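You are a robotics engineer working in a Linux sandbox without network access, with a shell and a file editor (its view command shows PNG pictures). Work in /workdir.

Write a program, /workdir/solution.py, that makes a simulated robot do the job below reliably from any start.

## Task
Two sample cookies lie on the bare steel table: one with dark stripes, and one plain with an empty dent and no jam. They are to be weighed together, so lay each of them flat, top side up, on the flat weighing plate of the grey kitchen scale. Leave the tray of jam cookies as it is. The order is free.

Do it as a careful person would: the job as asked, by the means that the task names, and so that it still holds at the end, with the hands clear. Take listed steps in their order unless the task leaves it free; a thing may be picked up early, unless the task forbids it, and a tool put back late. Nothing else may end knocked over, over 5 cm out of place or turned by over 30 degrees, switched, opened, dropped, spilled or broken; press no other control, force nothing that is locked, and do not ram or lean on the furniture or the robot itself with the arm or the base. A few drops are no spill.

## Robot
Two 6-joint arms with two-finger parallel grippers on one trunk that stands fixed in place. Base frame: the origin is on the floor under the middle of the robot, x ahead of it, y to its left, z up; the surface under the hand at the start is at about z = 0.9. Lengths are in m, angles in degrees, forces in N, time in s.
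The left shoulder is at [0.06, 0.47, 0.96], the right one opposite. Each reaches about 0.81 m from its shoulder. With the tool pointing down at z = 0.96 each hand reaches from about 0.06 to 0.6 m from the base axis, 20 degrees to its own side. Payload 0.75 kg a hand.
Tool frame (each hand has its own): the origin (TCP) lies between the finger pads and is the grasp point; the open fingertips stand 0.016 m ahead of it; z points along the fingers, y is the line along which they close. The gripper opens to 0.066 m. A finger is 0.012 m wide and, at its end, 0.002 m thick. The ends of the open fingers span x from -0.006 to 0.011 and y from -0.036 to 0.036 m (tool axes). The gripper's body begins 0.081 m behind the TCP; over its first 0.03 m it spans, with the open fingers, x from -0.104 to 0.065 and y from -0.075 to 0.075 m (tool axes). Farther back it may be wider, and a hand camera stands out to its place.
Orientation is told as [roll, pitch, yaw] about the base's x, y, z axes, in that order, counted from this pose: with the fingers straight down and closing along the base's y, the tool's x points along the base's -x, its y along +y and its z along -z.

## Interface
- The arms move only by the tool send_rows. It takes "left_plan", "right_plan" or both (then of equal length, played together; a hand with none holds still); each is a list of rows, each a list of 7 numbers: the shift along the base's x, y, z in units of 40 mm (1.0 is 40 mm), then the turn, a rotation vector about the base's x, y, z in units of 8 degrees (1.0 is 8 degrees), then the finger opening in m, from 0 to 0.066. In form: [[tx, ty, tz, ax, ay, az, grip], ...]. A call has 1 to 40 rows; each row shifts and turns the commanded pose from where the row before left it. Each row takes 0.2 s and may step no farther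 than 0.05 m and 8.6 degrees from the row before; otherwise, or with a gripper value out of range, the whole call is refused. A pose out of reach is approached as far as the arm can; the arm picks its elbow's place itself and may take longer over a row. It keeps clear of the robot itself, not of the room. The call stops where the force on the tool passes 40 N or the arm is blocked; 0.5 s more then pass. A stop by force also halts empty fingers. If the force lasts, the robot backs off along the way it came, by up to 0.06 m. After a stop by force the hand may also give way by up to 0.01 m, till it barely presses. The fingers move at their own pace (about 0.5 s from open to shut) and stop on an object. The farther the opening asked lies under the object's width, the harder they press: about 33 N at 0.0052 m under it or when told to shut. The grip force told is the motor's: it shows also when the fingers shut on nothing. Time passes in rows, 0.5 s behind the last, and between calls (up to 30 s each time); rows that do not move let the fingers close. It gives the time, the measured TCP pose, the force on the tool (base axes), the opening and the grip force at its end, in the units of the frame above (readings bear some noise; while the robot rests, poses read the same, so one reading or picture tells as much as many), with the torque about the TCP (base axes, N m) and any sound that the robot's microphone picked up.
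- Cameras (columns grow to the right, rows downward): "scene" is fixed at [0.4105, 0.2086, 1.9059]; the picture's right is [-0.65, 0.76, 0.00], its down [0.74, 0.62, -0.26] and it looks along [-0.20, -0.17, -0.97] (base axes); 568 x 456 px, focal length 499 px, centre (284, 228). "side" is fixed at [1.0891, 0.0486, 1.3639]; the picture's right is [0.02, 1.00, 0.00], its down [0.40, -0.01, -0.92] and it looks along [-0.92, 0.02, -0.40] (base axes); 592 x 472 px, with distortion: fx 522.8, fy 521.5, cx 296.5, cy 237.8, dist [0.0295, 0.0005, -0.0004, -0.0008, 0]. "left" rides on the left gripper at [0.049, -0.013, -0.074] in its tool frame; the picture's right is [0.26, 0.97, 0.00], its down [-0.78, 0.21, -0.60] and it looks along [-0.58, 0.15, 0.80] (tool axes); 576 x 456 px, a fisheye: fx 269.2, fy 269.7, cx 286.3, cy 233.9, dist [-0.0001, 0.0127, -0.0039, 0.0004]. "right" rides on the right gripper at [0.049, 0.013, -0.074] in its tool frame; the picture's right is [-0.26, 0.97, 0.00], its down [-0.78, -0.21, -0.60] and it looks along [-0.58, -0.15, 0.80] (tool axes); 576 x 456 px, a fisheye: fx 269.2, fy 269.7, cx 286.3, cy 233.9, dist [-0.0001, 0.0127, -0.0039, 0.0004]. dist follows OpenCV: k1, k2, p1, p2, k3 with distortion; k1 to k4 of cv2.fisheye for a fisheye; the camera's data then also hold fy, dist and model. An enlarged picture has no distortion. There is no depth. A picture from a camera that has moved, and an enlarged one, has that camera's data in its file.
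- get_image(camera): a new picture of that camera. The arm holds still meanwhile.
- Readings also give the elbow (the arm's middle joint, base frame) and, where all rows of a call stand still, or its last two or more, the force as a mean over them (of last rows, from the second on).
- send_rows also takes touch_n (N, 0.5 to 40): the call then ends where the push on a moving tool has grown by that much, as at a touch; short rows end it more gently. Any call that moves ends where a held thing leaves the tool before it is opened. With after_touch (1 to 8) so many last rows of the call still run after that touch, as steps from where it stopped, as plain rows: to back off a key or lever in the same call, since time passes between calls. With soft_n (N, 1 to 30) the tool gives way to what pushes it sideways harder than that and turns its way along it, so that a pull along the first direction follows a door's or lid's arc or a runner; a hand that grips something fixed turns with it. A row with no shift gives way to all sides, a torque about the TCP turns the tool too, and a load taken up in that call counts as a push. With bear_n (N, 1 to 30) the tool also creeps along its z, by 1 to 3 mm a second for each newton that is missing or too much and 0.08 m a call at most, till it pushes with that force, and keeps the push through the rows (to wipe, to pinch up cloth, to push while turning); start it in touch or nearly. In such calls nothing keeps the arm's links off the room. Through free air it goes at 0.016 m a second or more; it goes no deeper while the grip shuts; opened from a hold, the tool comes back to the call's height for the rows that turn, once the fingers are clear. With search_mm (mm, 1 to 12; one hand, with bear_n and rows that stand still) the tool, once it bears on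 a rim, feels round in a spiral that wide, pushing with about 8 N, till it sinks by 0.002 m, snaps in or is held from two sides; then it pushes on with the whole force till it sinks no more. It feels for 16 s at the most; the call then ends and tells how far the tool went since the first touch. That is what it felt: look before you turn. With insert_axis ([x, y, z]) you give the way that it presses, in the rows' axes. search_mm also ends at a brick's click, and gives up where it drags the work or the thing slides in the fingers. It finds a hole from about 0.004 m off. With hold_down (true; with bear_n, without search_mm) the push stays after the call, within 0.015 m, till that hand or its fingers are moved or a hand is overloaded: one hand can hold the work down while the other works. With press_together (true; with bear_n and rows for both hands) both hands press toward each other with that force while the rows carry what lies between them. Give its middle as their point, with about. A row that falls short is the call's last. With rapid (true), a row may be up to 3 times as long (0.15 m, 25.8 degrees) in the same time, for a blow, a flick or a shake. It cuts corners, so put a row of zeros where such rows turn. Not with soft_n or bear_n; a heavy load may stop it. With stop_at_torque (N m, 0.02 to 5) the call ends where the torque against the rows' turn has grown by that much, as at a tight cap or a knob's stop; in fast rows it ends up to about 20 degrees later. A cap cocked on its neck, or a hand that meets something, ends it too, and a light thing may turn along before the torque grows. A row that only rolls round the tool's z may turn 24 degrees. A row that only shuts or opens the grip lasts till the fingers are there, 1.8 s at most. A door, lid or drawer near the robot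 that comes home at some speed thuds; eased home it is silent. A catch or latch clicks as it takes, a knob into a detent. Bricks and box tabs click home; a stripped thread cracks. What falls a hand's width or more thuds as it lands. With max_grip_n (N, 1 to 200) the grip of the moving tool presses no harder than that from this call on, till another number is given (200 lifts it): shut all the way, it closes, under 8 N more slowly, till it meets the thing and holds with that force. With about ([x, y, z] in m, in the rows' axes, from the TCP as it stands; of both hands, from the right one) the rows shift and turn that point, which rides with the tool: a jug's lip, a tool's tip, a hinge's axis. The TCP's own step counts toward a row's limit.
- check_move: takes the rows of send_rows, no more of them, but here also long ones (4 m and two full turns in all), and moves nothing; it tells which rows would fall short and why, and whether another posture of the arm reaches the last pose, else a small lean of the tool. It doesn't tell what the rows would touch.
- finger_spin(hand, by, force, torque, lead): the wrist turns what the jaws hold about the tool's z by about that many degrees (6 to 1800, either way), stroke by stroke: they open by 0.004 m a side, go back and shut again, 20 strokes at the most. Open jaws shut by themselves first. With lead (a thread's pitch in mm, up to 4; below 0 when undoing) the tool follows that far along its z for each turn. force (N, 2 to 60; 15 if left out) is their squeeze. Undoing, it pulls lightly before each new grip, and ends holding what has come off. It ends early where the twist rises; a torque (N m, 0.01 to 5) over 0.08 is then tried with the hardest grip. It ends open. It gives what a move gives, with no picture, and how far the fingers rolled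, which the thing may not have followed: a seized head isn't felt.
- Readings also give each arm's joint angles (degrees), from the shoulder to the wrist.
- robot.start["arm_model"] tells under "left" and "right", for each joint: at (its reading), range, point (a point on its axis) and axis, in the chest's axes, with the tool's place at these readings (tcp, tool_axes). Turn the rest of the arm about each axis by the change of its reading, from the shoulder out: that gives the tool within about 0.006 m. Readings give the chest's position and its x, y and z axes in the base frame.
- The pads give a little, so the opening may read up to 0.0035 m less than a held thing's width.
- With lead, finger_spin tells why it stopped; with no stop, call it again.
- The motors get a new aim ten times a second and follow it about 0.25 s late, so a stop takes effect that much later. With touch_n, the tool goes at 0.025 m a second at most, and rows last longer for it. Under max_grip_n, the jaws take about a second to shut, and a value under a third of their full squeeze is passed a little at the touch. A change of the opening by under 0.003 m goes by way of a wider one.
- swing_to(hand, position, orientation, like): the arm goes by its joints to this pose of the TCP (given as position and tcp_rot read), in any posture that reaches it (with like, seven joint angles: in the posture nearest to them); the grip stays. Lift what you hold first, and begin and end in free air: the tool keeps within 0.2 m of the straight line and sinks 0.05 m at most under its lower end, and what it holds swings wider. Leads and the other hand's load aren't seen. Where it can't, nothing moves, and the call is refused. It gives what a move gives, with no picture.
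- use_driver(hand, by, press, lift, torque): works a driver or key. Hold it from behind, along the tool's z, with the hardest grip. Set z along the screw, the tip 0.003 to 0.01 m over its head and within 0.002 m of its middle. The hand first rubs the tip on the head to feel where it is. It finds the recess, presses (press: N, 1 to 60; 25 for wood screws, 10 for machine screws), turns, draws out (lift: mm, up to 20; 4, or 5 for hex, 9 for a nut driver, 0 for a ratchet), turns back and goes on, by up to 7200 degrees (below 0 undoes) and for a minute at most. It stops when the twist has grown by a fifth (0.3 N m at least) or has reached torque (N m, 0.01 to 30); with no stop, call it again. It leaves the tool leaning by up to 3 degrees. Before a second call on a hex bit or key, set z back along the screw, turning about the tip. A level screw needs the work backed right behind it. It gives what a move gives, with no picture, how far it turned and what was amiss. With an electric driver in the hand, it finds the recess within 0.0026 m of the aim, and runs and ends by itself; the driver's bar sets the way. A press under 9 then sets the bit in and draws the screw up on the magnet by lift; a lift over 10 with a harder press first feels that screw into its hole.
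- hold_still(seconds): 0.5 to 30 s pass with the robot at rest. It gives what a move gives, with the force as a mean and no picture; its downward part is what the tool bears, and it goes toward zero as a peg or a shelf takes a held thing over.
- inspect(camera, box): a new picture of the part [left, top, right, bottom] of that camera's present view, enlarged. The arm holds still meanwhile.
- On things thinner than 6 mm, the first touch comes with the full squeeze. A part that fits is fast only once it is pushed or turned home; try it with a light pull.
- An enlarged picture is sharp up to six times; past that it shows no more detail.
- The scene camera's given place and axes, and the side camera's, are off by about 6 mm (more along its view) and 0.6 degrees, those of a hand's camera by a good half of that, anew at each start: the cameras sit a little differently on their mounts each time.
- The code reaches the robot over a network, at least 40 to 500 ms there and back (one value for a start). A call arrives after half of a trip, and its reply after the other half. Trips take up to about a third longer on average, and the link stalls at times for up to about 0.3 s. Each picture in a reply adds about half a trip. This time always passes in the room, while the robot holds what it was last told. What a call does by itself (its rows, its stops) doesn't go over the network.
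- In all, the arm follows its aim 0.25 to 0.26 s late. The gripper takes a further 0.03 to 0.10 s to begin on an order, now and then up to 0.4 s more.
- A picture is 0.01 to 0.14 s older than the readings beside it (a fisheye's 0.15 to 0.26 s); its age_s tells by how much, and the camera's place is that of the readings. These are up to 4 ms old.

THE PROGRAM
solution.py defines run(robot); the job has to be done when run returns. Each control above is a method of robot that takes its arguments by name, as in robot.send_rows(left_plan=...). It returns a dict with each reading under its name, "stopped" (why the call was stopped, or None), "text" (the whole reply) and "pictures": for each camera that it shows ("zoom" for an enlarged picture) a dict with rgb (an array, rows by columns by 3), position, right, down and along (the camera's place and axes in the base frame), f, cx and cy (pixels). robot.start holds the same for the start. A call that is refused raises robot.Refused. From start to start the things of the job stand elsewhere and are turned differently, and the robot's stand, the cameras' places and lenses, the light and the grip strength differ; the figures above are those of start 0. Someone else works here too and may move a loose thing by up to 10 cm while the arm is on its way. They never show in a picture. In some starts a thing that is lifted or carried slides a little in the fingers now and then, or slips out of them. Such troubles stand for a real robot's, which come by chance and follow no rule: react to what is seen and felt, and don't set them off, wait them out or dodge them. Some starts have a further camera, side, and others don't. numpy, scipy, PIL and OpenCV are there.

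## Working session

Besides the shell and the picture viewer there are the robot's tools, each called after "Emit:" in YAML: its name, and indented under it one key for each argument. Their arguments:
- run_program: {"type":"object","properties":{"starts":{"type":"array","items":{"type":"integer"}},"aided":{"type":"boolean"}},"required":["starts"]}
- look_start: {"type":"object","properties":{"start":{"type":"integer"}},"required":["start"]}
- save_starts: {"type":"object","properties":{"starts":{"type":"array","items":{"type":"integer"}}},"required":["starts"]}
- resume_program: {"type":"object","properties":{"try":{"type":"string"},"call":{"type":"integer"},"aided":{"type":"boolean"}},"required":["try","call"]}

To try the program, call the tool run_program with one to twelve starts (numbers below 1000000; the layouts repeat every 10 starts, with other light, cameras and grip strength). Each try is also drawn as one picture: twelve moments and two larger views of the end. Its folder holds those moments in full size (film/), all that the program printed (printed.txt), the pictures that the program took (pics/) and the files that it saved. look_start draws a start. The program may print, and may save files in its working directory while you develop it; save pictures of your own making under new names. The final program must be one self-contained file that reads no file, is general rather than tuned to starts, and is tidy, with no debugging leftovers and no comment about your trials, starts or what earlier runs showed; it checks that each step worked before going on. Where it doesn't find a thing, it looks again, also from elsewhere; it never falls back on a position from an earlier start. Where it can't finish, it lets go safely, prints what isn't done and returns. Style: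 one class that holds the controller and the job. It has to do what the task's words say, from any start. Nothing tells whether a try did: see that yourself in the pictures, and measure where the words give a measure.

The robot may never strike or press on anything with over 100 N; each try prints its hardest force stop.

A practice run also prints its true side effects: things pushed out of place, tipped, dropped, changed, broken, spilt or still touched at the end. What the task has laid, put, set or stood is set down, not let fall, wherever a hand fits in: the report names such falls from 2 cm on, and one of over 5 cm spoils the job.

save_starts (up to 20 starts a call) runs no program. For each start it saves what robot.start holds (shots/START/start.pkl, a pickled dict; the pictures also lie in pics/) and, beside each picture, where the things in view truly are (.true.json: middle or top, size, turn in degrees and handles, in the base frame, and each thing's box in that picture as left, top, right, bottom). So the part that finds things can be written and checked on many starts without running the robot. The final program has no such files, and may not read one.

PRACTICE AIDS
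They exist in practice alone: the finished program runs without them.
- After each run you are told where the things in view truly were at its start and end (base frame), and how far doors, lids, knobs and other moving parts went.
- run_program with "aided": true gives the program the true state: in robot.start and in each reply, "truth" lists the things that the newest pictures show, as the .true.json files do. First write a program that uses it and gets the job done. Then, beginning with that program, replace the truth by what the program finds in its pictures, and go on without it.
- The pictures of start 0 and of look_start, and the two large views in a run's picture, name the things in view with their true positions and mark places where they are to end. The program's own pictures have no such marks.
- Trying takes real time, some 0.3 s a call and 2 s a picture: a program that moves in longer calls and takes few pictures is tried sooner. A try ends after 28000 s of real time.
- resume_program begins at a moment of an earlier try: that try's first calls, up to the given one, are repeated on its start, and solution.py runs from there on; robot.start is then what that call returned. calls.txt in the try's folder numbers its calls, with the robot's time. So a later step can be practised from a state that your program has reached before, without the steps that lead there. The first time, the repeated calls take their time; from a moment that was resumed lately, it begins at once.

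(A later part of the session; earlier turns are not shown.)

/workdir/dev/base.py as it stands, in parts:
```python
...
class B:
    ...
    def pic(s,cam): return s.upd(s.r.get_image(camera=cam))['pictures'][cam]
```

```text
t=44.7 left cmd [0.4214 0.0901 1.03  ] pos [0.4205, 0.0937, 1.028] [-0.8, 0.4, -46.5] F [-20.7, 22.6, -11.8] w 0.0661 0.1 None []
t=47.7 left cmd [0.13 0.22 1.06] pos [0.1336, 0.2161, 1.0578] [-0.8, 0.6, -69.7] F [5.0, -12.2, 5.2] w 0.0661 0.1 None []

start 3: the program ran to its end; ended at 45 s after 33 calls; force stops 0; side effects: none; picture: runs/007_start3/film.png
truly, at the start (base frame, m): striped cookie middle [0.366, 0.32, 0.91], turned 134.0 degrees; kitchen scale pan top [0.458, 0.0, 0.918], turned -90.0 degrees; plain test cookie middle [0.405, -0.325, 0.91], turned 167.0 degrees; kitchen scale tare button middle [0.354, -0.055, 0.919], slid to -0.0 (shut 0.0, open 0.002); kitchen scale middle [0.44, 0.0, 0.909], turned -90.0 degrees; jam cookie middle [0.648, -0.159, 0.913], turned -45.0 degrees; jam cookie middle [0.658, -0.059, 0.913], turned -63.0 degrees; jam cookie middle [0.66, -0.267, 0.913], turned 56.0 degrees; jam cookie middle [0.654, 0.048, 0.913], turned -115.0 degrees; jam cookie middle [0.658, 0.159, 0.913], turned 128.0 degrees; jam cookie middle [0.66, 0.245, 0.912], turned 18.0 degrees
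truly, at the end (base frame, m): striped cookie middle [0.366, 0.32, 0.91], turned 134.0 degrees; kitchen scale pan top [0.458, 0.0, 0.918], turned -90.0 degrees; plain test cookie middle [0.405, -0.325, 0.91], turned 167.0 degrees; kitchen scale tare button middle [0.354, -0.055, 0.919], slid to -0.0 (shut 0.0, open 0.002); kitchen scale middle [0.44, 0.0, 0.909], turned -90.0 degrees
truly, parts that move: kitchen scale tare button slides from 0 (shut) to 2 (open) mm: -0 at the start, -0 to -0 on the way, -0 at the end
24  0.908 ] pos [0.3638, -0.3425, 0.9173] [0.7, -0.8, 22.8] F [4.5, 3.7, 17.7] w 0.0658 0.1 None []
   TRUTH plain test cookie [0.405, -0.325, 0.91] tilt 0 yaw 167.0 [0.9, 0.92]
t=14.7 right cmd [ 0.3635 -0.3424  1.    ] pos [0.3599, -0.3435, 0.992] [0.9, 1.5, 23.1] F [-0.6, 1.1, -8.7] w 0.0661 0.1 None []
t=17.6 right cmd [ 0.4753 -0.0401  0.98  ] pos [0.4635, -0.0792, 0.9836] [0.8, 0.4, 42.9] F [-7.3, -7.5, -1.4] w 0.0661 0.0 None []
t=19.1 right cmd [ 0.4753 -0.0401  0.945 ] pos [0.4614, -0.0785, 0.9323] [0.8, 1.7, 43.0] F [25.6, 24.0, 8.0] w 0.066 0.0 None []
t=20.6 right cmd [ 0.4753 -0.0401  1.03  ] pos [0.4609, -0.0788, 0.9878] [0.8, 0.3, 43.3] F [-9.2, -9.3, -1.4] w 0.0661 0.1 None []
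t=24.3 right cmd [ 0.13 -0.22  1.06] pos [0.1166, -0.2573, 1.0207] [0.7, 0.0, 66.9] F [3.5, 9.9, 3.8] w 0.0661 0.1 None []
t=26.7 left cmd [0.3256 0.3398 1.    ] pos [0.3197, 0.3416, 1.0056] [-1.1, 0.1, -26.5] F [-9.9, 5.1, -3.0] w 0.0661 0.1 None []
t=28.0 left cmd [0.3256 0.3398 0.955 ] pos [0.3246, 0.3411, 0.9637] [-1.1, -0.5, -26.2] F [-0.1, 0.1, 6.2] w 0.0661 0.0 None []
   TRUTH striped cookie [0.366, 0.32, 0.91] tilt 0 yaw 134.0 [0.9, 0.92]
t=29.7 left cmd [0.3256 0.3398 0.92  ] pos [0.3258, 0.3407, 0.929] [-1.1, -0.5, -26.1] F [1.5, -0.7, 6.6] w 0.0661 0.1 None []
t=30.6 left cmd [0.3256 0.3398 0.917 ] pos [0.326, 0.3406, 0.9252] [-1.1, -0.6, -26.1] F [0.9, -0.1, 6.8] w 0.0661 0.0 None []
t=31.6 left cmd [0.3256 0.3398 0.914 ] pos [0.3253, 0.3409, 0.9223] [-1.1, -0.5, -26.1] F [-0.1, -0.8, 7.1] w 0.0661 0.0 None []
t=32.5 left cmd [0.3256 0.3398 0.911 ] pos [0.3248, 0.3414, 0.919] [-1.1, -0.6, -26.2] F [-0.2, -1.3, 7.7] w 0.0661 0.1 None []
t=33.4 left cmd [0.3256 0.3398 0.908 ] pos [0.325, 0.3413, 0.9186] [-1.1, -0.7, -26.5] F [-0.8, 0.7, 16.3] w 0.0655 0.0 None []
   TRUTH striped cookie [0.366, 0.32, 0.91] tilt 0 yaw 134.0 [0.9, 0.92]
t=35.5 left cmd [0.3256 0.3398 1.    ] pos [0.3235, 0.3405, 0.9964] [-1.2, 1.5, -26.2] F [2.3, 0.0, -8.2] w 0.0661 0.1 None []
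t=38.5 left cmd [0.422  0.0407 0.98  ] pos [0.4194, 0.0456, 0.9791] [-1.0, 0.6, -49.4] F [-15.8, 18.2, -6.4] w 0.0661 0.0 None []
t=40.0 left cmd [0.422  0.0407 0.945 ] pos [0.4207, 0.0421, 0.9392] [-1.0, 1.2, -49.9] F [17.2, -20.5, 11.6] w 0.066 0.2 None []
t=41.5 left cmd [0.422  0.0407 1.03  ] pos [0.4218, 0.0407, 0.9834] [-0.9, 0.4, -49.7] F [-4.1, 5.7, 0.3] w 0.0661 0.0 None []
t=45.0 left cmd [0.13 0.22 1.06] pos [0.131, 0.2172, 1.0166] [-1.0, 0.3, -69.9] F [2.6, -12.5, 1.0] w 0.0661 0.1 None []

start 14: the program ran to its end; ended at 44 s after 34 calls; force stops 0; side effects: none; picture: runs/007_start14/film.png
truly, at the start (base frame, m): striped cookie middle [0.377, 0.222, 0.91], turned 29.0 degrees; kitchen scale pan top [0.408, 0.0, 0.918], turned -90.0 degrees; plain test cookie middle [0.361, -0.162, 0.91], turned -149.0 degrees; kitchen scale tare button middle [0.304, -0.055, 0.919], slid to -0.0 (shut 0.0, open 0.002); kitchen scale middle [0.39, 0.0, 0.909], turned -90.0 degrees; jam cookie middle [0.598, -0.159, 0.913], turned -45.0 degrees; jam cookie middle [0.608, -0.059, 0.913], turned -63.0 degrees; jam cookie middle [0.604, 0.048, 0.913], turned -115.0 degrees; jam cookie middle [0.608, 0.159, 0.913], turned 128.0 degrees; jam cookie middle [0.61, -0.267, 0.913], turned 56.0 degrees; jam cookie middle [0.61, 0.245, 0.912], turned 18.0 degrees
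truly, at the end (base frame, m): striped cookie middle [0.377, 0.222, 0.91], turned 29.0 degrees; kitchen scale pan top [0.408, 0.0, 0.918], turned -90.0 degrees; plain test cookie middle [0.361, -0.162, 0.91], turned -149.0 degrees; kitchen scale tare button middle [0.304, -0.055, 0.919], slid to -0.0 (shut 0.0, open 0.002); kitchen scale middle [0.39, 0.0, 0.909], turned -90.0 degrees
truly, parts that move: kitchen scale tare button slides from 0 (shut) to 2 (open) mm: -0 at the start, -0 to -0 on the way, -0 at the end
[0.361, -0.162, 0.91] tilt 0 yaw -149.0 [0.9, 0.92]
t=14.5 right cmd [ 0.3295 -0.1942  1.    ] pos [0.3285, -0.1956, 0.9897] [1.3, 1.9, 45.8] F [0.3, 0.0, -9.3] w 0.066 0.1 None []
t=16.7 right cmd [ 0.4259 -0.0407  0.98  ] pos [0.4276, -0.0439, 0.9814] [1.1, 0.0, 49.3] F [-12.2, -13.8, -3.8] w 0.066 0.1 None []
t=18.3 right cmd [ 0.4259 -0.0407  0.945 ] pos [0.4268, -0.0439, 0.9376] [1.2, 1.1, 49.6] F [20.9, 23.1, 12.3] w 0.0659 0.1 None []
t=20.0 right cmd [ 0.4259 -0.0407  1.03  ] pos [0.427, -0.0432, 0.9831] [1.1, -0.2, 49.7] F [2.5, 2.2, 4.5] w 0.066 0.0 None []
t=23.2 right cmd [ 0.13 -0.22  1.06] pos [0.1307, -0.2181, 1.0139] [1.1, 0.5, 69.7] F [3.5, 13.6, 3.2] w 0.066 0.0 None []
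t=25.5 left cmd [0.3416 0.2497 1.    ] pos [0.3355, 0.2527, 1.003] [-1.0, 0.3, -38.4] F [-11.1, 8.2, -3.7] w 0.0659 0.1 None []
t=26.9 left cmd [0.3416 0.2497 0.955 ] pos [0.3396, 0.2507, 0.9635] [-1.0, -0.6, -38.2] F [1.6, -1.7, 6.0] w 0.0659 0.0 None []
   TRUTH striped cookie [0.377, 0.222, 0.91] tilt 0 yaw 29.0 [0.9, 0.92]
t=28.6 left cmd [0.3416 0.2497 0.92  ] pos [0.3394, 0.2509, 0.9288] [-0.9, -0.7, -38.1] F [2.2, -0.8, 5.2] w 0.0659 0.1 None []
t=29.6 left cmd [0.3416 0.2497 0.917 ] pos [0.34, 0.2503, 0.9255] [-0.9, -0.6, -38.1] F [1.3, -1.7, 7.2] w 0.0659 0.0 None []
t=30.5 left cmd [0.3416 0.2497 0.914 ] pos [0.3397, 0.2509, 0.9221] [-0.9, -0.6, -38.1] F [0.8, -1.9, 6.7] w 0.0659 0.1 None []
t=31.5 left cmd [0.3416 0.2497 0.911 ] pos [0.3395, 0.2509, 0.9189] [-0.9, -0.6, -38.1] F [1.8, -0.8, 7.1] w 0.0659 0.0 None []
t=32.5 left cmd [0.3416 0.2497 0.908 ] pos [0.34, 0.251, 0.917] [-0.9, -0.6, -38.1] F [2.1, -1.3, 11.7] w 0.0659 0.1 None []
t=33.4 left cmd [0.3416 0.2497 0.905 ] pos [0.3403, 0.251, 0.9169] [-0.8, -0.8, -37.9] F [4.0, -3.8, 21.1] w 0.0658 0.1 None []
   TRUTH striped cookie [0.377, 0.222, 0.91] tilt 0 yaw 29.0 [0.9, 0.92]
t=35.5 left cmd [0.3416 0.2497 1.    ] pos [0.3386, 0.2522, 0.9913] [-0.9, 1.7, -38.3] F [0.1, -0.4, -8.8] w 0.0659 0.1 None []
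t=37.9 left cmd [0.3727 0.0413 0.98  ] pos [0.3704, 0.0459, 0.9802] [-1.1, 0.5, -53.5] F [-15.8, 21.3, -6.4] w 0.0659 0.1 None []
t=39.4 left cmd [0.3727 0.0413 0.945 ] pos [0.3715, 0.0437, 0.9499] [-1.1, 0.0, -53.6] F [3.5, -3.4, 7.2] w 0.0659 0.2 None []
t=41.1 left cmd [0.3727 0.0413 1.03  ] pos [0.3716, 0.0443, 1.0292] [-1.1, 0.4, -53.9] F [-17.8, 24.0, -11.0] w 0.0659 0.1 None []
t=44.1 left cmd [0.13 0.22 1.06] pos [0.1308, 0.2169, 1.0616] [-0.8, 0.4, -69.8] F [4.2, -11.0, 5.0] w 0.0659 0.0 None []

start 5: the program ran to its end; ended at 45 s after 31 calls; force stops 0; side effects: none; picture: runs/007_start5/film.png
truly, at the start (base frame, m): striped cookie middle [0.454, 0.326, 0.91], turned 10.0 degrees; kitchen scale pan top [0.458, 0.05, 0.918], turned -90.0 degrees; plain test cookie middle [0.526, -0.129, 0.91], turned 114.0 degrees; kitchen scale tare button middle [0.354, -0.005, 0.919], slid to -0.0 (shut 0.0, open 0.002); kitchen scale middle [0.44, 0.05, 0.909], turned -90.0 degrees; jam cookie middle [0.658, 0.209, 0.913], turned 128.0 degrees; jam cookie middle [0.654, 0.098, 0.913], turned -115.0 degrees; jam cookie middle [0.648, -0.109, 0.913], turned -45.0 degrees; jam cookie middle [0.658, -0.009, 0.913], turned -63.0 degrees; jam cookie middle [0.66, 0.295, 0.912], turned 18.0 degrees; jam cookie middle [0.66, -0.217, 0.913], turned 56.0 degrees
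truly, at the end (base frame, m): striped cookie middle [0.454, 0.326, 0.91], turned 10.0 degrees; kitchen scale pan top [0.458, 0.05, 0.918], turned -90.0 degrees; plain test cookie middle [0.526, -0.129, 0.91], turned 114.0 degrees; kitchen scale tare button middle [0.354, -0.005, 0.919], slid to -0.0 (shut 0.0, open 0.002); kitchen scale middle [0.44, 0.05, 0.909], turned -90.0 degrees
truly, parts that move: kitchen scale tare button slides from 0 (shut) to 2 (open) mm: -0 at the start, -0 to -0 on the way, -0 at the end
t cookie [0.526, -0.129, 0.91] tilt 0 yaw 114.0 [0.9, 0.92]
t=13.5 right cmd [ 0.4897 -0.1556  1.    ] pos [0.4888, -0.1568, 1.0032] [1.2, 0.2, 36.3] F [-24.0, -16.7, -9.2] w 0.066 0.1 None []
t=14.7 right cmd [0.4758 0.0094 0.98  ] pos [0.4854, -0.1132, 0.996] [1.1, 0.7, 39.9] F [-11.3, -10.2, -2.9] w 0.066 0.0 None []
t=16.4 right cmd [0.4758 0.0094 0.945 ] pos [0.485, -0.1104, 0.9383] [1.2, 2.7, 39.7] F [29.7, 24.9, 4.6] w 0.066 0.1 None []
t=18.2 right cmd [0.4758 0.0094 1.03  ] pos [0.4835, -0.1088, 0.9959] [1.1, 0.3, 39.9] F [-7.7, -7.1, -0.2] w 0.066 0.1 None []
t=22.1 right cmd [ 0.13 -0.22  1.06] pos [0.1387, -0.3372, 1.0335] [1.1, -0.2, 61.0] F [6.4, 7.2, 5.0] w 0.066 0.1 None []
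t=25.0 left cmd [0.4117 0.3414 1.    ] pos [0.4066, 0.3416, 1.0043] [-0.9, 0.1, -20.4] F [-13.6, 4.6, -5.3] w 0.066 0.0 None []
t=26.4 left cmd [0.4117 0.3414 0.955 ] pos [0.4112, 0.3407, 0.9626] [-0.8, -0.3, -20.1] F [-0.2, -1.4, 5.0] w 0.066 0.0 None []
   TRUTH striped cookie [0.454, 0.326, 0.91] tilt 0 yaw 10.0 [0.9, 0.92]
t=28.3 left cmd [0.4117 0.3414 0.92  ] pos [0.4105, 0.3411, 0.929] [-0.8, -0.3, -20.0] F [1.3, -0.2, 6.9] w 0.066 0.0 None []
t=29.3 left cmd [0.4117 0.3414 0.917 ] pos [0.4106, 0.3409, 0.9252] [-0.8, -0.3, -20.0] F [1.2, -0.8, 6.5] w 0.066 0.1 None []
t=30.3 left cmd [0.4117 0.3414 0.914 ] pos [0.4108, 0.3408, 0.9223] [-0.8, -0.3, -20.0] F [0.9, -0.9, 6.7] w 0.066 0.1 None []
t=31.3 left cmd [0.4117 0.3414 0.911 ] pos [0.411, 0.3407, 0.9194] [-0.8, -0.3, -20.0] F [1.0, -0.9, 6.2] w 0.066 0.1 None []
t=32.3 left cmd [0.4117 0.3414 0.908 ] pos [0.4112, 0.3409, 0.9164] [-0.8, -0.3, -20.0] F [1.0, -1.4, 9.2] w 0.066 0.1 None []
t=33.3 left cmd [0.4117 0.3414 0.905 ] pos [0.4115, 0.3409, 0.9162] [-0.9, -0.5, -20.3] F [6.3, -1.2, 18.2] w 0.066 0.2 None []
   TRUTH striped cookie [0.454, 0.326, 0.91] tilt 0 yaw 10.0 [0.9, 0.92]
t=35.6 left cmd [0.4117 0.3414 1.    ] pos [0.4117, 0.3409, 0.9887] [-0.9, 2.2, -20.0] F [2.7, -0.4, -8.0] w 0.0657 0.1 None []
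t=38.2 left cmd [0.4214 0.0901 0.98  ] pos [0.4183, 0.0946, 0.98] [-0.8, -0.1, -46.0] F [-15.7, 16.0, -6.2] w 0.0657 0.0 None []
t=39.9 left cmd [0.4214 0.0901 0.945 ] pos [0.4202, 0.0914, 0.9496] [-0.8, -0.5, -46.1] F [2.6, -1.8, 6.0] w 0.0657 0.3 None []
t=41.7 left cmd [0.4214 0.0901 1.03  ] pos [0.4194, 0.0918, 1.0298] [-0.8, -0.1, -46.4] F [-17.2, 18.9, -9.1] w 0.0657 0.1 None []
t=44.7 left cmd [0.13 0.22 1.06] pos [0.1325, 0.2175, 1.0594] [-0.9, 0.4, -69.8] F [4.0, -12.0, 3.6] w 0.0657 0.1 None []

start 6: the program ran to its end; ended at 40 s after 35 calls; force stops 0; side effects: none; picture: runs/007_start6/film.png
truly, at the start (base frame, m): striped cookie middle [0.298, 0.286, 0.91], turned -135.0 degrees; kitchen scale pan top [0.408, 0.0, 0.918], turned -90.0 degrees; plain test cookie middle [0.347, -0.165, 0.91], turned 141.0 degrees; kitchen scale tare button middle [0.304, -0.055, 0.919], slid to -0.0 (shut 0.0, open 0.002); kitchen scale middle [0.39, 0.0, 0.909], turned -90.0 degrees; jam cookie middle [0.608, 0.159, 0.913], turned 128.0 degrees; jam cookie middle [0.61, 0.245, 0.912], turned 18.0 degrees; jam cookie middle [0.604, 0.048, 0.913], turned -115.0 degrees; jam cookie middle [0.608, -0.059, 0.913], turned -63.0 degrees; jam cookie middle [0.598, -0.159, 0.913], turned -45.0 degrees; jam cookie middle [0.706, 0.153, 0.913], turned 180.0 degrees; jam cookie middle [0.61, -0.267, 0.913], turned 56.0 degrees; jam cookie middle [0.716, 0.251, 0.913], turned -85.0 degrees; jam cookie middle [0.71, 0.044, 0.913], turned -5.0 degrees
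truly, at the end (base frame, m): striped cookie middle [0.361, 0.305, 0.91], turned -138.0 degrees; kitchen scale pan top [0.408, 0.0, 0.918], turned -90.0 degrees; plain test cookie middle [0.347, -0.165, 0.91], turned 141.0 degrees; kitchen scale tare button middle [0.304, -0.055, 0.919], slid to -0.0 (shut 0.0, open 0.002); kitchen scale middle [0.39, 0.0, 0.909], turned -90.0 degrees
truly, parts that move: kitchen scale tare button slides from 0 (shut) to 2 (open) mm: -0 at the start, -0 to -0 on the way, -0 at the end
okie [0.347, -0.165, 0.91] tilt 0 yaw 141.0 [0.9, 0.92]
t=13.4 right cmd [ 0.3162 -0.1978  1.    ] pos [0.3139, -0.2, 0.9918] [1.5, 1.9, 47.0] F [-0.5, 0.0, -9.1] w 0.0661 0.1 None []
t=15.5 right cmd [ 0.4259 -0.0407  0.98  ] pos [0.4242, -0.0441, 0.9784] [1.2, 1.1, 49.4] F [-10.8, -12.1, -2.5] w 0.0661 0.0 None []
t=16.9 right cmd [ 0.4259 -0.0407  0.945 ] pos [0.424, -0.0435, 0.9374] [1.4, 1.7, 50.1] F [19.2, 21.5, 10.1] w 0.0661 0.0 None []
t=18.2 right cmd [ 0.4259 -0.0407  1.03  ] pos [0.4243, -0.0436, 0.9862] [1.3, 0.3, 49.8] F [-7.0, -8.0, -0.7] w 0.0661 0.0 None []
t=21.4 right cmd [ 0.13 -0.22  1.06] pos [0.1314, -0.2181, 1.0173] [1.1, 0.6, 69.9] F [4.1, 12.0, 2.9] w 0.0661 0.0 None []
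t=23.2 left cmd [0.2624 0.3135 1.    ] pos [0.2604, 0.3138, 1.0085] [-1.0, -0.3, -38.1] F [2.2, -2.1, 8.1] w 0.066 0.2 None []
t=24.4 left cmd [0.2624 0.3135 0.955 ] pos [0.2625, 0.314, 0.9646] [-0.9, -0.3, -38.0] F [1.3, -2.5, 7.1] w 0.066 0.1 None []
   TRUTH striped cookie [0.361, 0.305, 0.91] tilt 0 yaw -138.0 [0.9, 0.92]
t=25.8 left cmd [0.2624 0.3135 0.92  ] pos [0.262, 0.3144, 0.9287] [-0.9, -0.4, -37.9] F [1.5, -1.6, 7.1] w 0.066 0.1 None []
t=26.7 left cmd [0.2624 0.3135 0.917 ] pos [0.2622, 0.3143, 0.925] [-0.9, -0.7, -37.8] F [1.3, -1.2, 7.5] w 0.066 0.0 None []
t=27.5 left cmd [0.2624 0.3135 0.914 ] pos [0.262, 0.3143, 0.9224] [-0.9, -0.6, -37.8] F [0.7, -0.3, 6.9] w 0.066 0.0 None []
t=28.3 left cmd [0.2624 0.3135 0.911 ] pos [0.2623, 0.3143, 0.9193] [-0.9, -0.7, -37.8] F [2.0, -0.3, 7.1] w 0.066 0.1 None []
t=29.1 left cmd [0.2624 0.3135 0.908 ] pos [0.2621, 0.3143, 0.9158] [-0.9, -0.6, -37.8] F [1.7, -0.1, 10.0] w 0.066 0.2 None []
t=30.0 left cmd [0.2624 0.3135 0.905 ] pos [0.2624, 0.3144, 0.9156] [-0.8, -0.7, -37.7] F [1.5, -2.2, 18.2] w 0.0659 0.0 None []
   TRUTH striped cookie [0.361, 0.305, 0.91] tilt 0 yaw -138.0 [0.9, 0.92]
t=31.8 left cmd [0.2624 0.3135 1.    ] pos [0.2602, 0.315, 0.9956] [-1.0, 1.2, -37.9] F [0.2, 0.4, -9.2] w 0.066 0.1 None []
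t=34.4 left cmd [0.3727 0.0413 0.98  ] pos [0.3712, 0.0456, 0.9789] [-0.9, 0.4, -53.4] F [-15.1, 20.6, -7.1] w 0.066 0.0 None []
t=35.9 left cmd [0.3727 0.0413 0.945 ] pos [0.3727, 0.043, 0.9463] [-0.9, 0.1, -53.5] F [6.6, -7.6, 6.4] w 0.066 0.1 None []
t=37.3 left cmd [0.3727 0.0413 1.03  ] pos [0.3716, 0.0431, 1.0277] [-0.9, 0.2, -54.0] F [-17.7, 23.4, -11.7] w 0.066 0.0 None []
t=40.1 left cmd [0.13 0.22 1.06] pos [0.1317, 0.2168, 1.0621] [-0.8, 0.3, -69.7] F [4.3, -11.4, 4.3] w 0.066 0.0 None []

start 7: the program ran to its end; ended at 40 s after 35 calls; force stops 0; side effects: none; picture: runs/007_start7/film.png
truly, at the start (base frame, m): striped cookie middle [0.353, 0.165, 0.91], turned 80.0 degrees; kitchen scale pan top [0.408, 0.0, 0.918], turned -90.0 degrees; plain test cookie middle [0.317, -0.309, 0.91], turned -13.0 degrees; kitchen scale tare button middle [0.304, -0.055, 0.919], slid to -0.0 (shut 0.0, open 0.002); kitchen scale middle [0.39, 0.0, 0.909], turned -90.0 degrees; jam cookie middle [0.598, -0.159, 0.913], turned -45.0 degrees; jam cookie middle [0.61, -0.267, 0.913], turned 56.0 degrees; jam cookie middle [0.608, -0.059, 0.913], turned -63.0 degrees; jam cookie middle [0.604, 0.048, 0.913], turned -115.0 degrees; jam cookie middle [0.608, 0.159, 0.913], turned 128.0 degrees; jam cookie middle [0.61, 0.245, 0.912], turned 18.0 degrees; jam cookie middle [0.706, -0.14, 0.913], turned 58.0 degrees; jam cookie middle [0.717, -0.263, 0.913], turned -165.0 degrees; jam cookie middle [0.714, -0.056, 0.913], turned 158.0 degrees
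truly, at the end (base frame, m): striped cookie middle [0.353, 0.165, 0.91], turned 80.0 degrees; kitchen scale pan top [0.408, 0.0, 0.918], turned -90.0 degrees; plain test cookie middle [0.317, -0.309, 0.91], turned -13.0 degrees; kitchen scale tare button middle [0.304, -0.055, 0.919], slid to -0.0 (shut 0.0, open 0.002); kitchen scale middle [0.39, 0.0, 0.909], turned -90.0 degrees
truly, parts that move: kitchen scale tare button slides from 0 (shut) to 2 (open) mm: -0 at the start, -0 to -0 on the way, -0 at the end
plain test cookie [0.317, -0.309, 0.91] tilt 0 yaw -13.0 [0.9, 0.92]
t=13.1 right cmd [ 0.2789 -0.3329  1.    ] pos [0.277, -0.3343, 0.9968] [0.9, 1.2, 32.0] F [1.5, -0.1, -7.9] w 0.0662 0.1 None []
t=16.1 right cmd [ 0.4259 -0.0407  0.98  ] pos [0.426, -0.0426, 0.9799] [0.9, 0.3, 49.0] F [-9.0, -11.6, -2.3] w 0.0662 0.1 None []
t=17.7 right cmd [ 0.4259 -0.0407  0.945 ] pos [0.4255, -0.0415, 0.9364] [0.9, 1.1, 49.2] F [18.7, 21.8, 9.8] w 0.0661 0.1 None []
t=18.9 right cmd [ 0.4259 -0.0407  1.03  ] pos [0.4256, -0.0419, 0.981] [0.9, 0.2, 49.3] F [-6.4, -8.1, -0.9] w 0.0662 0.0 None []
t=22.1 right cmd [ 0.13 -0.22  1.06] pos [0.1324, -0.219, 1.0138] [0.8, 0.1, 70.0] F [4.1, 10.7, 2.5] w 0.0662 0.0 None []
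t=24.1 left cmd [0.3218 0.1975 1.    ] pos [0.3175, 0.2028, 1.0054] [-1.2, 0.5, -46.6] F [-9.6, 9.8, -4.2] w 0.066 0.0 None []
t=25.4 left cmd [0.3218 0.1975 0.955 ] pos [0.322, 0.1998, 0.9644] [-1.1, -0.4, -46.3] F [1.6, -2.1, 6.6] w 0.066 0.0 None []
   TRUTH striped cookie [0.353, 0.165, 0.91] tilt 0 yaw 80.0 [0.9, 0.92]
t=26.7 left cmd [0.3218 0.1975 0.92  ] pos [0.3222, 0.1997, 0.9289] [-1.1, -0.3, -46.1] F [1.5, -2.0, 7.3] w 0.066 0.1 None []
t=27.5 left cmd [0.3218 0.1975 0.917 ] pos [0.3223, 0.1996, 0.9256] [-1.1, -0.4, -46.2] F [3.1, -1.6, 6.2] w 0.066 0.1 None []
t=28.3 left cmd [0.3218 0.1975 0.914 ] pos [0.3217, 0.1995, 0.9228] [-1.1, -0.4, -46.2] F [4.0, -1.6, 7.6] w 0.066 0.1 None []
t=29.2 left cmd [0.3218 0.1975 0.911 ] pos [0.3222, 0.1992, 0.9205] [-1.1, -0.4, -46.2] F [1.6, -1.3, 7.2] w 0.066 0.0 None []
t=30.0 left cmd [0.3218 0.1975 0.908 ] pos [0.3214, 0.2, 0.9168] [-1.0, -0.4, -46.2] F [2.7, -2.8, 6.3] w 0.066 0.1 None []
t=30.8 left cmd [0.3218 0.1975 0.905 ] pos [0.3216, 0.2, 0.916] [-1.0, -0.4, -46.1] F [3.7, -3.4, 15.2] w 0.066 0.0 None []
   TRUTH striped cookie [0.353, 0.165, 0.91] tilt 0 yaw 80.0 [0.9, 0.92]
t=32.6 left cmd [0.3218 0.1975 1.    ] pos [0.3197, 0.2004, 0.9913] [-1.2, 1.8, -46.4] F [0.0, 1.0, -9.4] w 0.066 0.0 None []
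t=34.6 left cmd [0.3727 0.0413 0.98  ] pos [0.372, 0.0454, 0.9808] [-1.1, 0.6, -53.4] F [-10.2, 12.9, -3.1] w 0.066 0.1 None []
t=36.0 left cmd [0.3727 0.0413 0.945 ] pos [0.3726, 0.0438, 0.948] [-1.0, 0.2, -53.5] F [5.9, -6.8, 5.4] w 0.066 0.0 None []
t=37.5 left cmd [0.3727 0.0413 1.03  ] pos [0.3717, 0.044, 1.0313] [-1.0, 0.3, -53.9] F [-18.0, 24.4, -12.2] w 0.066 0.1 None []
t=40.3 left cmd [0.13 0.22 1.06] pos [0.1331, 0.2171, 1.0627] [-1.1, 0.4, -69.8] F [3.7, -10.6, 5.1] w 0.066 0.2 None []

start 8: the program ran to its end; ended at 47 s after 34 calls; force stops 0; side effects: none; picture: runs/007_start8/film.png
truly, at the start (base frame, m): striped cookie middle [0.332, 0.22, 0.91], turned -111.0 degrees; kitchen scale pan top [0.408, 0.0, 0.918], turned -90.0 degrees; plain test cookie middle [0.329, -0.181, 0.91], turned 115.0 degrees; kitchen scale tare button middle [0.304, -0.055, 0.919], slid to -0.0 (shut 0.0, open 0.002); kitchen scale middle [0.39, 0.0, 0.909], turned -90.0 degrees; jam cookie middle [0.598, -0.159, 0.913], turned -45.0 degrees; jam cookie middle [0.608, -0.059, 0.913], turned -63.0 degrees; jam cookie middle [0.61, -0.267, 0.913], turned 56.0 degrees; jam cookie middle [0.604, 0.048, 0.913], turned -115.0 degrees; jam cookie middle [0.608, 0.159, 0.913], turned 128.0 degrees; jam cookie middle [0.61, 0.245, 0.912], turned 18.0 degrees; jam cookie middle [0.706, -0.14, 0.913], turned 58.0 degrees; jam cookie middle [0.714, -0.056, 0.913], turned 158.0 degrees; jam cookie middle [0.717, -0.263, 0.913], turned -165.0 degrees
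truly, at the end (base frame, m): striped cookie middle [0.332, 0.22, 0.91], turned -111.0 degrees; kitchen scale pan top [0.408, 0.0, 0.918], turned -90.0 degrees; plain test cookie middle [0.329, -0.181, 0.91], turned 115.0 degrees; kitchen scale tare button middle [0.304, -0.055, 0.919], slid to -0.0 (shut 0.0, open 0.002); kitchen scale middle [0.39, 0.0, 0.909], turned -90.0 degrees
truly, parts that move: kitchen scale tare button slides from 0 (shut) to 2 (open) mm: -0 at the start, -0 to -0 on the way, -0 at the end
05 ] pos [0.2983, -0.2152, 0.9167] [0.7, -0.7, 46.8] F [4.0, 4.9, 19.7] w 0.0659 0.1 None []
   TRUTH plain test cookie [0.329, -0.181, 0.91] tilt 0 yaw 115.0 [0.9, 0.92]
t=16.3 right cmd [ 0.2983 -0.2139  1.    ] pos [0.2956, -0.2165, 0.9921] [0.8, 1.5, 47.2] F [-0.9, -1.4, -9.1] w 0.0661 0.1 None []
t=19.0 right cmd [ 0.4259 -0.0407  0.98  ] pos [0.4256, -0.043, 0.9814] [0.9, 0.0, 49.3] F [-15.8, -17.3, -5.5] w 0.0661 0.0 None []
t=20.6 right cmd [ 0.4259 -0.0407  0.945 ] pos [0.426, -0.0419, 0.9308] [0.9, 1.5, 49.5] F [24.1, 27.0, 6.6] w 0.0661 0.0 None []
t=22.4 right cmd [ 0.4259 -0.0407  1.03  ] pos [0.4251, -0.0433, 0.977] [0.9, 1.1, 49.6] F [-0.8, -0.5, 0.4] w 0.0661 0.0 None []
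t=25.9 right cmd [ 0.13 -0.22  1.06] pos [0.1312, -0.217, 1.0161] [0.8, 0.0, 69.8] F [3.9, 11.8, 2.7] w 0.0661 0.0 None []
t=28.1 left cmd [0.2989 0.2505 1.    ] pos [0.2923, 0.2545, 1.0044] [-1.1, 0.3, -43.0] F [-8.2, 8.6, -3.6] w 0.0661 0.1 None []
t=29.5 left cmd [0.2989 0.2505 0.955 ] pos [0.2978, 0.2517, 0.9631] [-1.1, -0.3, -42.6] F [1.0, -1.9, 5.9] w 0.0661 0.1 None []
   TRUTH striped cookie [0.332, 0.22, 0.91] tilt 0 yaw -111.0 [0.9, 0.92]
t=31.5 left cmd [0.2989 0.2505 0.92  ] pos [0.2974, 0.2527, 0.9281] [-1.0, -0.3, -42.6] F [1.7, -0.2, 6.8] w 0.0661 0.1 None []
t=32.5 left cmd [0.2989 0.2505 0.917 ] pos [0.2979, 0.2522, 0.9247] [-1.0, -0.3, -42.6] F [1.8, -1.3, 7.2] w 0.0661 0.1 None []
t=33.5 left cmd [0.2989 0.2505 0.914 ] pos [0.2978, 0.2523, 0.9214] [-1.0, -0.3, -42.6] F [1.5, -1.3, 6.8] w 0.0661 0.1 None []
t=34.5 left cmd [0.2989 0.2505 0.911 ] pos [0.2984, 0.2518, 0.9183] [-1.0, -0.3, -42.6] F [1.5, -0.9, 6.8] w 0.0661 0.0 None []
t=35.6 left cmd [0.2989 0.2505 0.908 ] pos [0.2982, 0.2522, 0.9172] [-0.9, -0.4, -42.6] F [2.4, -1.6, 15.8] w 0.0661 0.1 None []
   TRUTH striped cookie [0.332, 0.22, 0.91] tilt 0 yaw -111.0 [0.9, 0.92]
t=37.9 left cmd [0.2989 0.2505 1.    ] pos [0.2957, 0.2523, 0.9936] [-1.1, 1.6, -42.9] F [-0.8, -0.3, -7.8] w 0.0661 0.2 None []
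t=40.4 left cmd [0.3727 0.0413 0.98  ] pos [0.3723, 0.0469, 0.9797] [-1.0, 0.5, -53.7] F [-14.1, 20.7, -6.7] w 0.0661 0.0 None []
t=42.1 left cmd [0.3727 0.0413 0.945 ] pos [0.3727, 0.0449, 0.9494] [-1.0, 0.1, -53.7] F [3.2, -3.8, 6.6] w 0.0661 0.1 None []
t=44.0 left cmd [0.3727 0.0413 1.03  ] pos [0.3727, 0.0434, 1.0299] [-1.0, 0.3, -54.0] F [-16.2, 21.6, -9.8] w 0.0661 0.1 None []
t=47.0 left cmd [0.13 0.22 1.06] pos [0.131, 0.2173, 1.061] [-1.0, 0.5, -69.6] F [4.8, -10.1, 4.7] w 0.0661 0.1 None []

start 9: the program ran to its end; ended at 47 s after 34 calls; force stops 0; side effects: none; picture: runs/007_start9/film.png
truly, at the start (base frame, m): striped cookie middle [0.476, 0.165, 0.91], turned 153.0 degrees; kitchen scale pan top [0.458, 0.0, 0.918], turned -90.0 degrees; plain test cookie middle [0.447, -0.308, 0.91], turned 93.0 degrees; kitchen scale tare button middle [0.354, -0.055, 0.919], slid to -0.0 (shut 0.0, open 0.002); kitchen scale middle [0.44, 0.0, 0.909], turned -90.0 degrees; jam cookie middle [0.648, -0.159, 0.913], turned -45.0 degrees; jam cookie middle [0.66, -0.267, 0.913], turned 56.0 degrees; jam cookie middle [0.658, -0.059, 0.913], turned -63.0 degrees; jam cookie middle [0.65, 0.934, 1.045], turned 99.0 degrees; jam cookie middle [0.651, 0.924, 0.969], turned -65.0 degrees; jam cookie middle [0.657, 0.918, 0.893], turned -126.0 degrees; jam cookie middle [0.654, 0.048, 0.913], turned -115.0 degrees; jam cookie middle [0.756, -0.14, 0.913], turned 58.0 degrees; jam cookie middle [0.767, -0.263, 0.913], turned -165.0 degrees
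truly, at the end (base frame, m): striped cookie middle [0.476, 0.165, 0.91], turned 153.0 degrees; kitchen scale pan top [0.458, 0.0, 0.918], turned -90.0 degrees; plain test cookie middle [0.447, -0.308, 0.91], turned 93.0 degrees; kitchen scale tare button middle [0.354, -0.055, 0.919], slid to -0.0 (shut 0.0, open 0.002); kitchen scale middle [0.44, 0.0, 0.909], turned -90.0 degrees
truly, parts that move: kitchen scale tare button slides from 0 (shut) to 2 (open) mm: -0 at the start, -0 to -0 on the way, -0 at the end
t cmd [ 0.4055 -0.3254  0.908 ] pos [0.4042, -0.3261, 0.9174] [0.4, -0.8, 22.8] F [5.2, 1.2, 16.3] w 0.0658 0.0 None []
   TRUTH plain test cookie [0.447, -0.308, 0.91] tilt 0 yaw 93.0 [0.9, 0.92]
t=17.8 right cmd [ 0.4055 -0.3254  1.    ] pos [0.4026, -0.3264, 0.9881] [0.6, 1.8, 23.1] F [0.4, 1.6, -8.4] w 0.0659 0.0 None []
t=20.5 right cmd [ 0.4753 -0.0401  0.98  ] pos [0.4667, -0.0803, 0.9817] [0.7, 0.2, 42.6] F [-6.1, -7.9, -0.7] w 0.0659 0.1 None []
t=22.0 right cmd [ 0.4753 -0.0401  0.945 ] pos [0.4651, -0.0806, 0.9276] [0.7, 2.0, 42.7] F [26.1, 23.2, 5.4] w 0.0658 0.0 None []
t=23.5 right cmd [ 0.4753 -0.0401  1.03  ] pos [0.4646, -0.0798, 0.985] [0.7, 0.1, 42.9] F [-7.1, -7.9, -0.4] w 0.0659 0.0 None []
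t=27.3 right cmd [ 0.13 -0.22  1.06] pos [0.1188, -0.2584, 1.0191] [0.6, 0.2, 66.8] F [4.5, 11.8, 4.3] w 0.0659 0.0 None []
t=30.2 left cmd [0.4397 0.1916 1.    ] pos [0.4358, 0.1921, 0.9989] [0.7, 0.1, -36.9] F [-13.7, 9.8, -5.5] w 0.066 0.0 None []
t=31.6 left cmd [0.4397 0.1916 0.955 ] pos [0.4377, 0.1908, 0.959] [0.7, -0.3, -36.6] F [0.5, -2.0, 5.6] w 0.066 0.1 None []
   TRUTH striped cookie [0.476, 0.165, 0.91] tilt 0 yaw 153.0 [0.9, 0.92]
t=33.2 left cmd [0.4397 0.1916 0.92  ] pos [0.438, 0.1912, 0.9233] [0.6, -0.3, -36.6] F [1.2, -2.2, 6.3] w 0.066 0.1 None []
t=34.1 left cmd [0.4397 0.1916 0.917 ] pos [0.4384, 0.1914, 0.9206] [0.6, -0.3, -36.6] F [2.4, -1.3, 5.9] w 0.066 0.1 None []
t=35.0 left cmd [0.4397 0.1916 0.914 ] pos [0.438, 0.1917, 0.9179] [0.6, -0.3, -36.6] F [2.7, -2.1, 5.8] w 0.066 0.1 None []
t=36.0 left cmd [0.4397 0.1916 0.911 ] pos [0.4385, 0.1917, 0.9164] [0.7, -0.4, -36.4] F [4.3, -3.9, 10.9] w 0.0659 0.1 None []
t=36.9 left cmd [0.4397 0.1916 0.908 ] pos [0.4387, 0.1917, 0.9163] [0.7, -0.6, -36.1] F [5.5, -5.2, 17.2] w 0.066 0.1 None []
   TRUTH striped cookie [0.476, 0.165, 0.91] tilt 0 yaw 153.0 [0.9, 0.92]
t=38.9 left cmd [0.4397 0.1916 1.    ] pos [0.4397, 0.1911, 0.9835] [0.8, 2.0, -36.3] F [0.8, -0.4, -7.6] w 0.066 0.0 None []
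t=40.9 left cmd [0.422  0.0407 0.98  ] pos [0.4213, 0.0421, 0.9786] [0.6, 0.3, -49.6] F [-16.0, 19.3, -6.7] w 0.066 0.1 None []
t=42.4 left cmd [0.422  0.0407 0.945 ] pos [0.4206, 0.0431, 0.9339] [0.8, 1.5, -49.6] F [18.5, -20.6, 9.4] w 0.066 0.0 None []
t=43.9 left cmd [0.422  0.0407 1.03  ] pos [0.422, 0.0405, 0.9857] [0.7, 0.1, -49.7] F [-5.6, 7.4, 0.0] w 0.066 0.1 None []
t=47.2 left cmd [0.13 0.22 1.06] pos [0.1316, 0.2177, 1.018] [0.6, 0.4, -70.1] F [3.4, -10.8, 1.2] w 0.066 0.0 None []
```

```bash
cd /workdir; cat > dev/geo.py <<'E'
import numpy as np, cv2
def axes(pic): return np.array([pic['right'],pic['down'],pic['along']],float)
def project(pic,P):
    q=(np.asarray(P,float)-pic['position'])@axes(pic).T
    x,y,z=q[...,0],q[...,1],q[...,2]
    if pic.get('model')=='fisheye':
        r=np.hypot(x,y)+1e-12; t=np.arctan2(r,z); k=pic['dist']
        s=t*(1+k[0]*t**2+k[1]*t**4+k[2]*t**6+k[3]*t**8)/r
    else:
        s=1/np.maximum(z,1e-6)
        if pic.get('model')=='radial':
            r2=(x*x+y*y)*s*s; s=s*(1+pic['dist'][0]*r2+pic['dist'][1]*r2*r2)
    return np.stack([pic['cx']+pic['f']*x*s,pic['cy']+pic.get('fy',pic['f'])*y*s],-1)
def top(pic,c,half,res,z):
    xs=c[0]+np.arange(-half[0],half[0]+1e-9,res); ys=c[1]+np.arange(-half[1],half[1]+1e-9,res)
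    X,Y=np.meshgrid(xs,ys,indexing='ij'); uv=(project(pic,np.stack([X,Y,0*X+z],-1))-0.5).astype(np.float32)
    return cv2.remap(pic['rgb'],uv[...,0],uv[...,1],cv2.INTER_LINEAR)
def things(t):
    if isinstance(t,dict): t=t['things']
    return {x['name']:x for x in t}
E
cat > dev/v1.py <<'E'
import pickle,glob,sys; sys.path.insert(0,'dev')
from geo import *
rows=[];z=[]
for s in (0,3,5,8,14,9):
    L=pickle.load(open(f'runs/007_start{s}/log.pkl','rb'))
    T=things(L[0]['truth'])
    rows.append(top(L[0]['pic'],(0.48,0),(0.3,0.6),0.002,0.915))
    z.append(top(L[1]['pic'],T['kitchen scale']['centre'],(0.15,0.15),0.001,0.918)[:,:300])
a=np.vstack([np.hstack(rows[:3]),np.hstack(rows[3:])])[:,:1800]
cv2.imwrite('dev/a.png',np.vstack([a,np.hstack(z)])[:,:,::-1])
E
python3 dev/v1.py
```

```text
(no output)
```

View /workdir/dev/a.png

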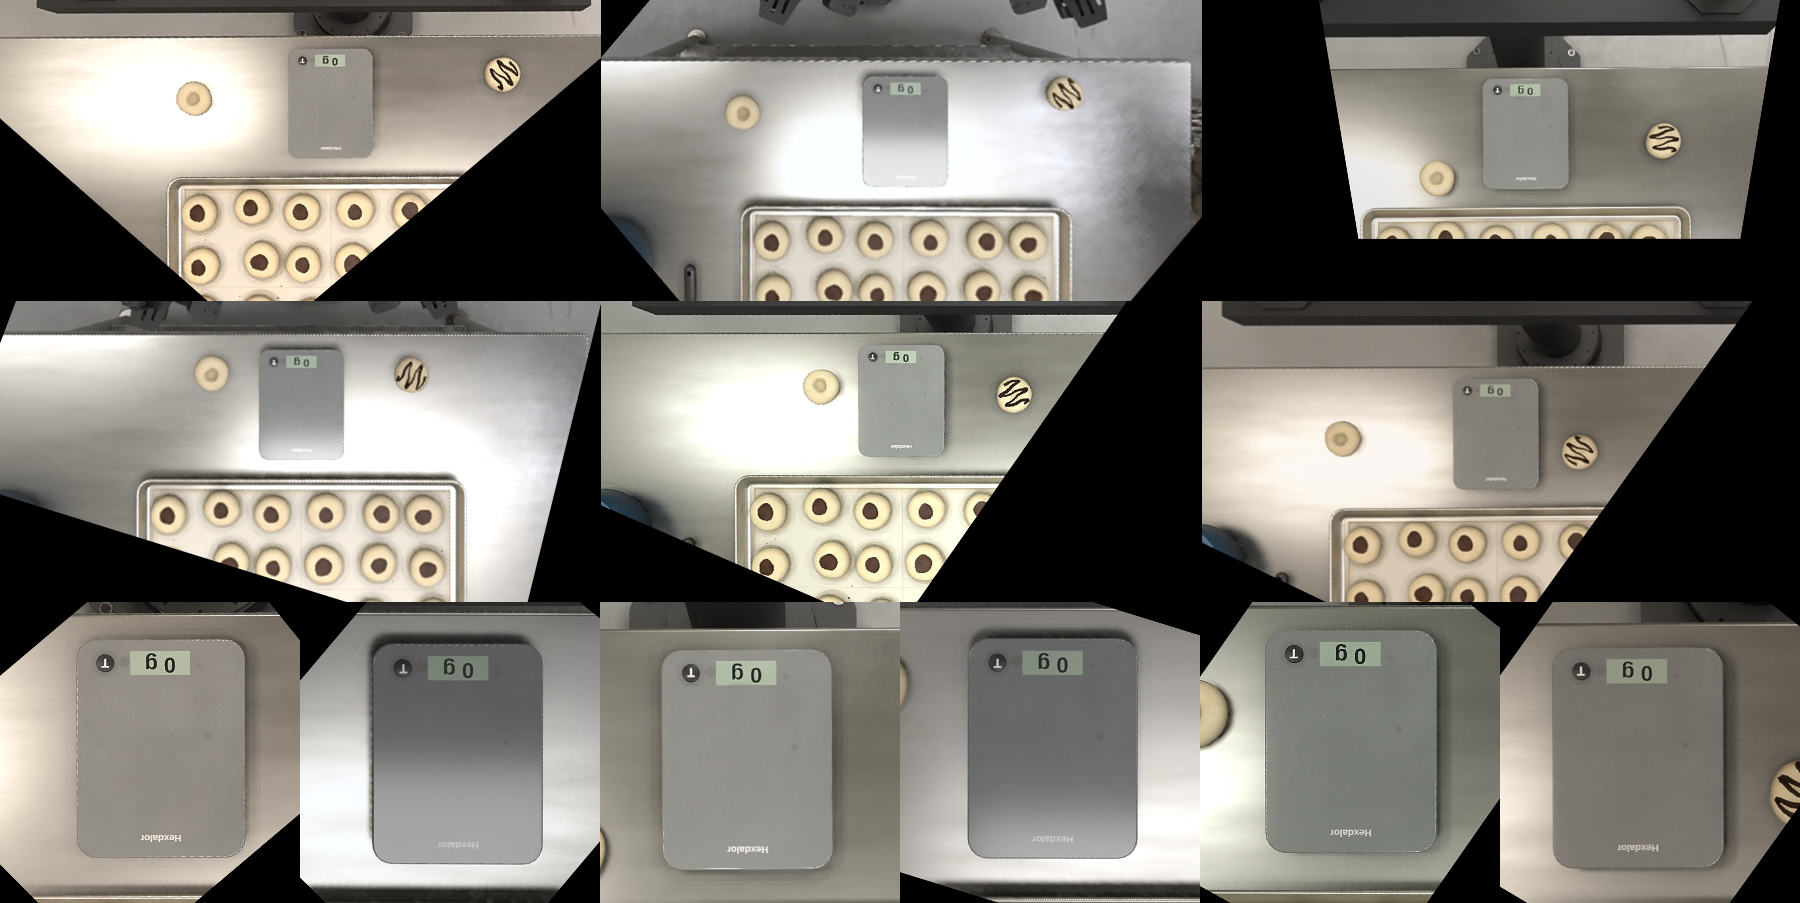

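```bash
cd /workdir; cat > dev/pnp.py <<'E'
import pickle,glob,sys; sys.path.insert(0,'dev')
from geo import *
from scipy.optimize import least_squares
from scipy.spatial.transform import Rotation as Ro
from scipy.spatial import cKDTree
import itertools
def blobs(rgb,amin,amax,k=31):
    g=cv2.GaussianBlur(rgb[...,1],(0,0),0.8); bg=cv2.morphologyEx(g,cv2.MORPH_CLOSE,np.ones((k,k),np.uint8))
    m=(g<0.62*bg.astype(float)).astype(np.uint8)
    n,l,st,c=cv2.connectedComponentsWithStats(m); out=[]
    for i in range(1,n):
        if amin<=st[i,4]<=amax:
            col=rgb[l==i].mean(0)
            if col[0]>1.12*col[1] and st[i,4]>0.35*st[i,2]*st[i,3]: out.append(c[i])
    return np.array(out)
def spotmap():
    L=pickle.load(open('runs/007_start3/log.pkl','rb')); T=things(L[0]['truth'])
    im=top(L[0]['pic'],(0.8,0),(0.22,0.36),0.001,0.921); c=blobs(im,300,1200,45)
    P=np.c_[0.58+c[:,1]*0.001,-0.36+c[:,0]*0.001]
    tr=np.array([[0.598,-0.159],[0.608,-0.059],[0.61,-0.267],[0.604,0.048],[0.608,0.159],[0.61,0.245],[0.7055,-0.14],[0.714,-0.0565],[0.717,-0.263],[0.706,0.153],[0.716,0.251],[0.71,0.044]])+[0.05,0]
    i=cKDTree(P).query(tr)[1]; M=cv2.estimateAffinePartial2D(P[i]*1000,tr*1000,method=cv2.LMEDS)[0]
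    P=P@M[:,:2].T+M[:,2]/1000
    return P-[0.44,0]
SP=spotmap()
def pnp(pic,tcp,sc):
    W=np.c_[SP+sc[:2],np.full(len(SP),0.9205)]; W=W[W[:,0]<sc[0]+0.46]
    B=blobs(pic['rgb'],8,900)+0.5; tree=cKDTree(B); tcp=np.array(tcp)
    def pr(x): return project(pic,Ro.from_rotvec(-x[:3],degrees=True).apply(W-tcp-x[3:]/1000)+tcp)
    g=np.arange(-7,7.1,1.0); c=[]
    for r in itertools.product(g,g,g):
        x=np.r_[r,0,0,0]; c.append((np.minimum(tree.query(pr(x))[0],10).sum(),r))
    c.sort(); best=None
    for _,r in c[:12]:
        x=np.r_[r,0,0,0]
        for th in(12,8,5,3,2.5):
            d,i=tree.query(pr(x)); ok=d<th
            x=least_squares(lambda x:np.r_[(pr(x)[ok]-B[i[ok]]).ravel(),x[:3]/5,x[3:]/12],x).x
        d=tree.query(pr(x))[0]; s=np.minimum(d,3).sum()
        if best is None or s<best[0]: best=(s,x,(d<3).sum(),d[d<3].mean())
    return best
if __name__=='__main__':
  for s in (0,1,2,3,14,5,6,7,8,9):
    L=pickle.load(open(f'runs/007_start{s}/log.pkl','rb')); sc=np.array(things(L[0]['truth'])['kitchen scale']['centre'])
    for h in('right','left'):
      out=f'{s:2d} {h[0]}'
      for e in L:
        if e['tag'] in('hover_'+h,'touch_'+h,'place_'+h):
            b=pnp(e['pic'],e['read'][h+'_position'],sc); yaw=e['read'][h+'_tcp_rot'][2]
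            Z=Ro.from_euler('z',-yaw,degrees=True)
            out+=' | '+e['tag'][0]+' r'+' '.join(f'{v:4.1f}' for v in Z.apply(b[1][:3]))+' t'+' '.join(f'{v:3.0f}' for v in Z.apply(b[1][3:]))+f' n{b[2]}'
      print(out)
E
python3 dev/pnp.py
```

```text
 0 r | h r-3.2  3.1 -0.5 t  3  -6  -4 n14 | t r-3.5  2.8 -0.7 t  7  27   6 n8 | p r-3.1  3.1 -1.2 t -3  -7  -5 n8
 0 l | h r 4.0  0.1 -1.1 t  2  -1   0 n2 | t r 0.3 -3.1 -1.0 t  0  -1   2 n1 | p r 3.7  0.8 -1.2 t -1   0   1 n7
 1 r | h r-3.2  1.1  0.1 t  2  -1  -5 n14 | t r-2.9  0.9  0.5 t -4  -1  -6 n10 | p r-3.2  1.3 -1.0 t  5  -1  -8 n9
 1 l | h r-2.3  1.6 -1.7 t -3  -1  -0 n12 | t r-1.2 -1.5 -4.4 t 10 -19 -22 n6 | p r-2.0  1.0 -2.3 t  7   4  -7 n7
 2 r | h r 1.1 -1.4  1.5 t  5   3  -5 n13 | t r 0.5 -1.9  1.3 t  1  32  10 n7 | p r 1.3 -0.3  1.6 t -0   4  -7 n8
 2 l | h r 3.0  2.3 -1.4 t -1   3   1 n13 | t r 3.7  0.2 -3.9 t 11 -20 -14 n6 | p r 3.2  2.2 -0.9 t  3   6  -3 n10
 3 r | h r 2.3  0.5 -1.9 t  3  -7  -1 n7 | t r 1.6 -0.8 -2.7 t -8  38  -7 n7 | p r 1.9  0.9 -1.8 t -0  -5   2 n12Traceback (most recent call last):
  File "/workdir/dev/pnp.py", line 48, in <module>
    b=pnp(e['pic'],e['read'][h+'_position'],sc); yaw=e['read'][h+'_tcp_rot'][2]
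  File "/workdir/dev/pnp.py", line 27, in pnp
    B=blobs(pic['rgb'],8,900)+0.5; tree=cKDTree(B); tcp=np.array(tcp)
                                        ~~~~~~~^^^
  File "scipy/spatial/_ckdtree.pyx", line 556, in scipy.spatial._ckdtree.cKDTree.__init__
ValueError: data must be of shape (n, m), where there are n points of dimension m
```

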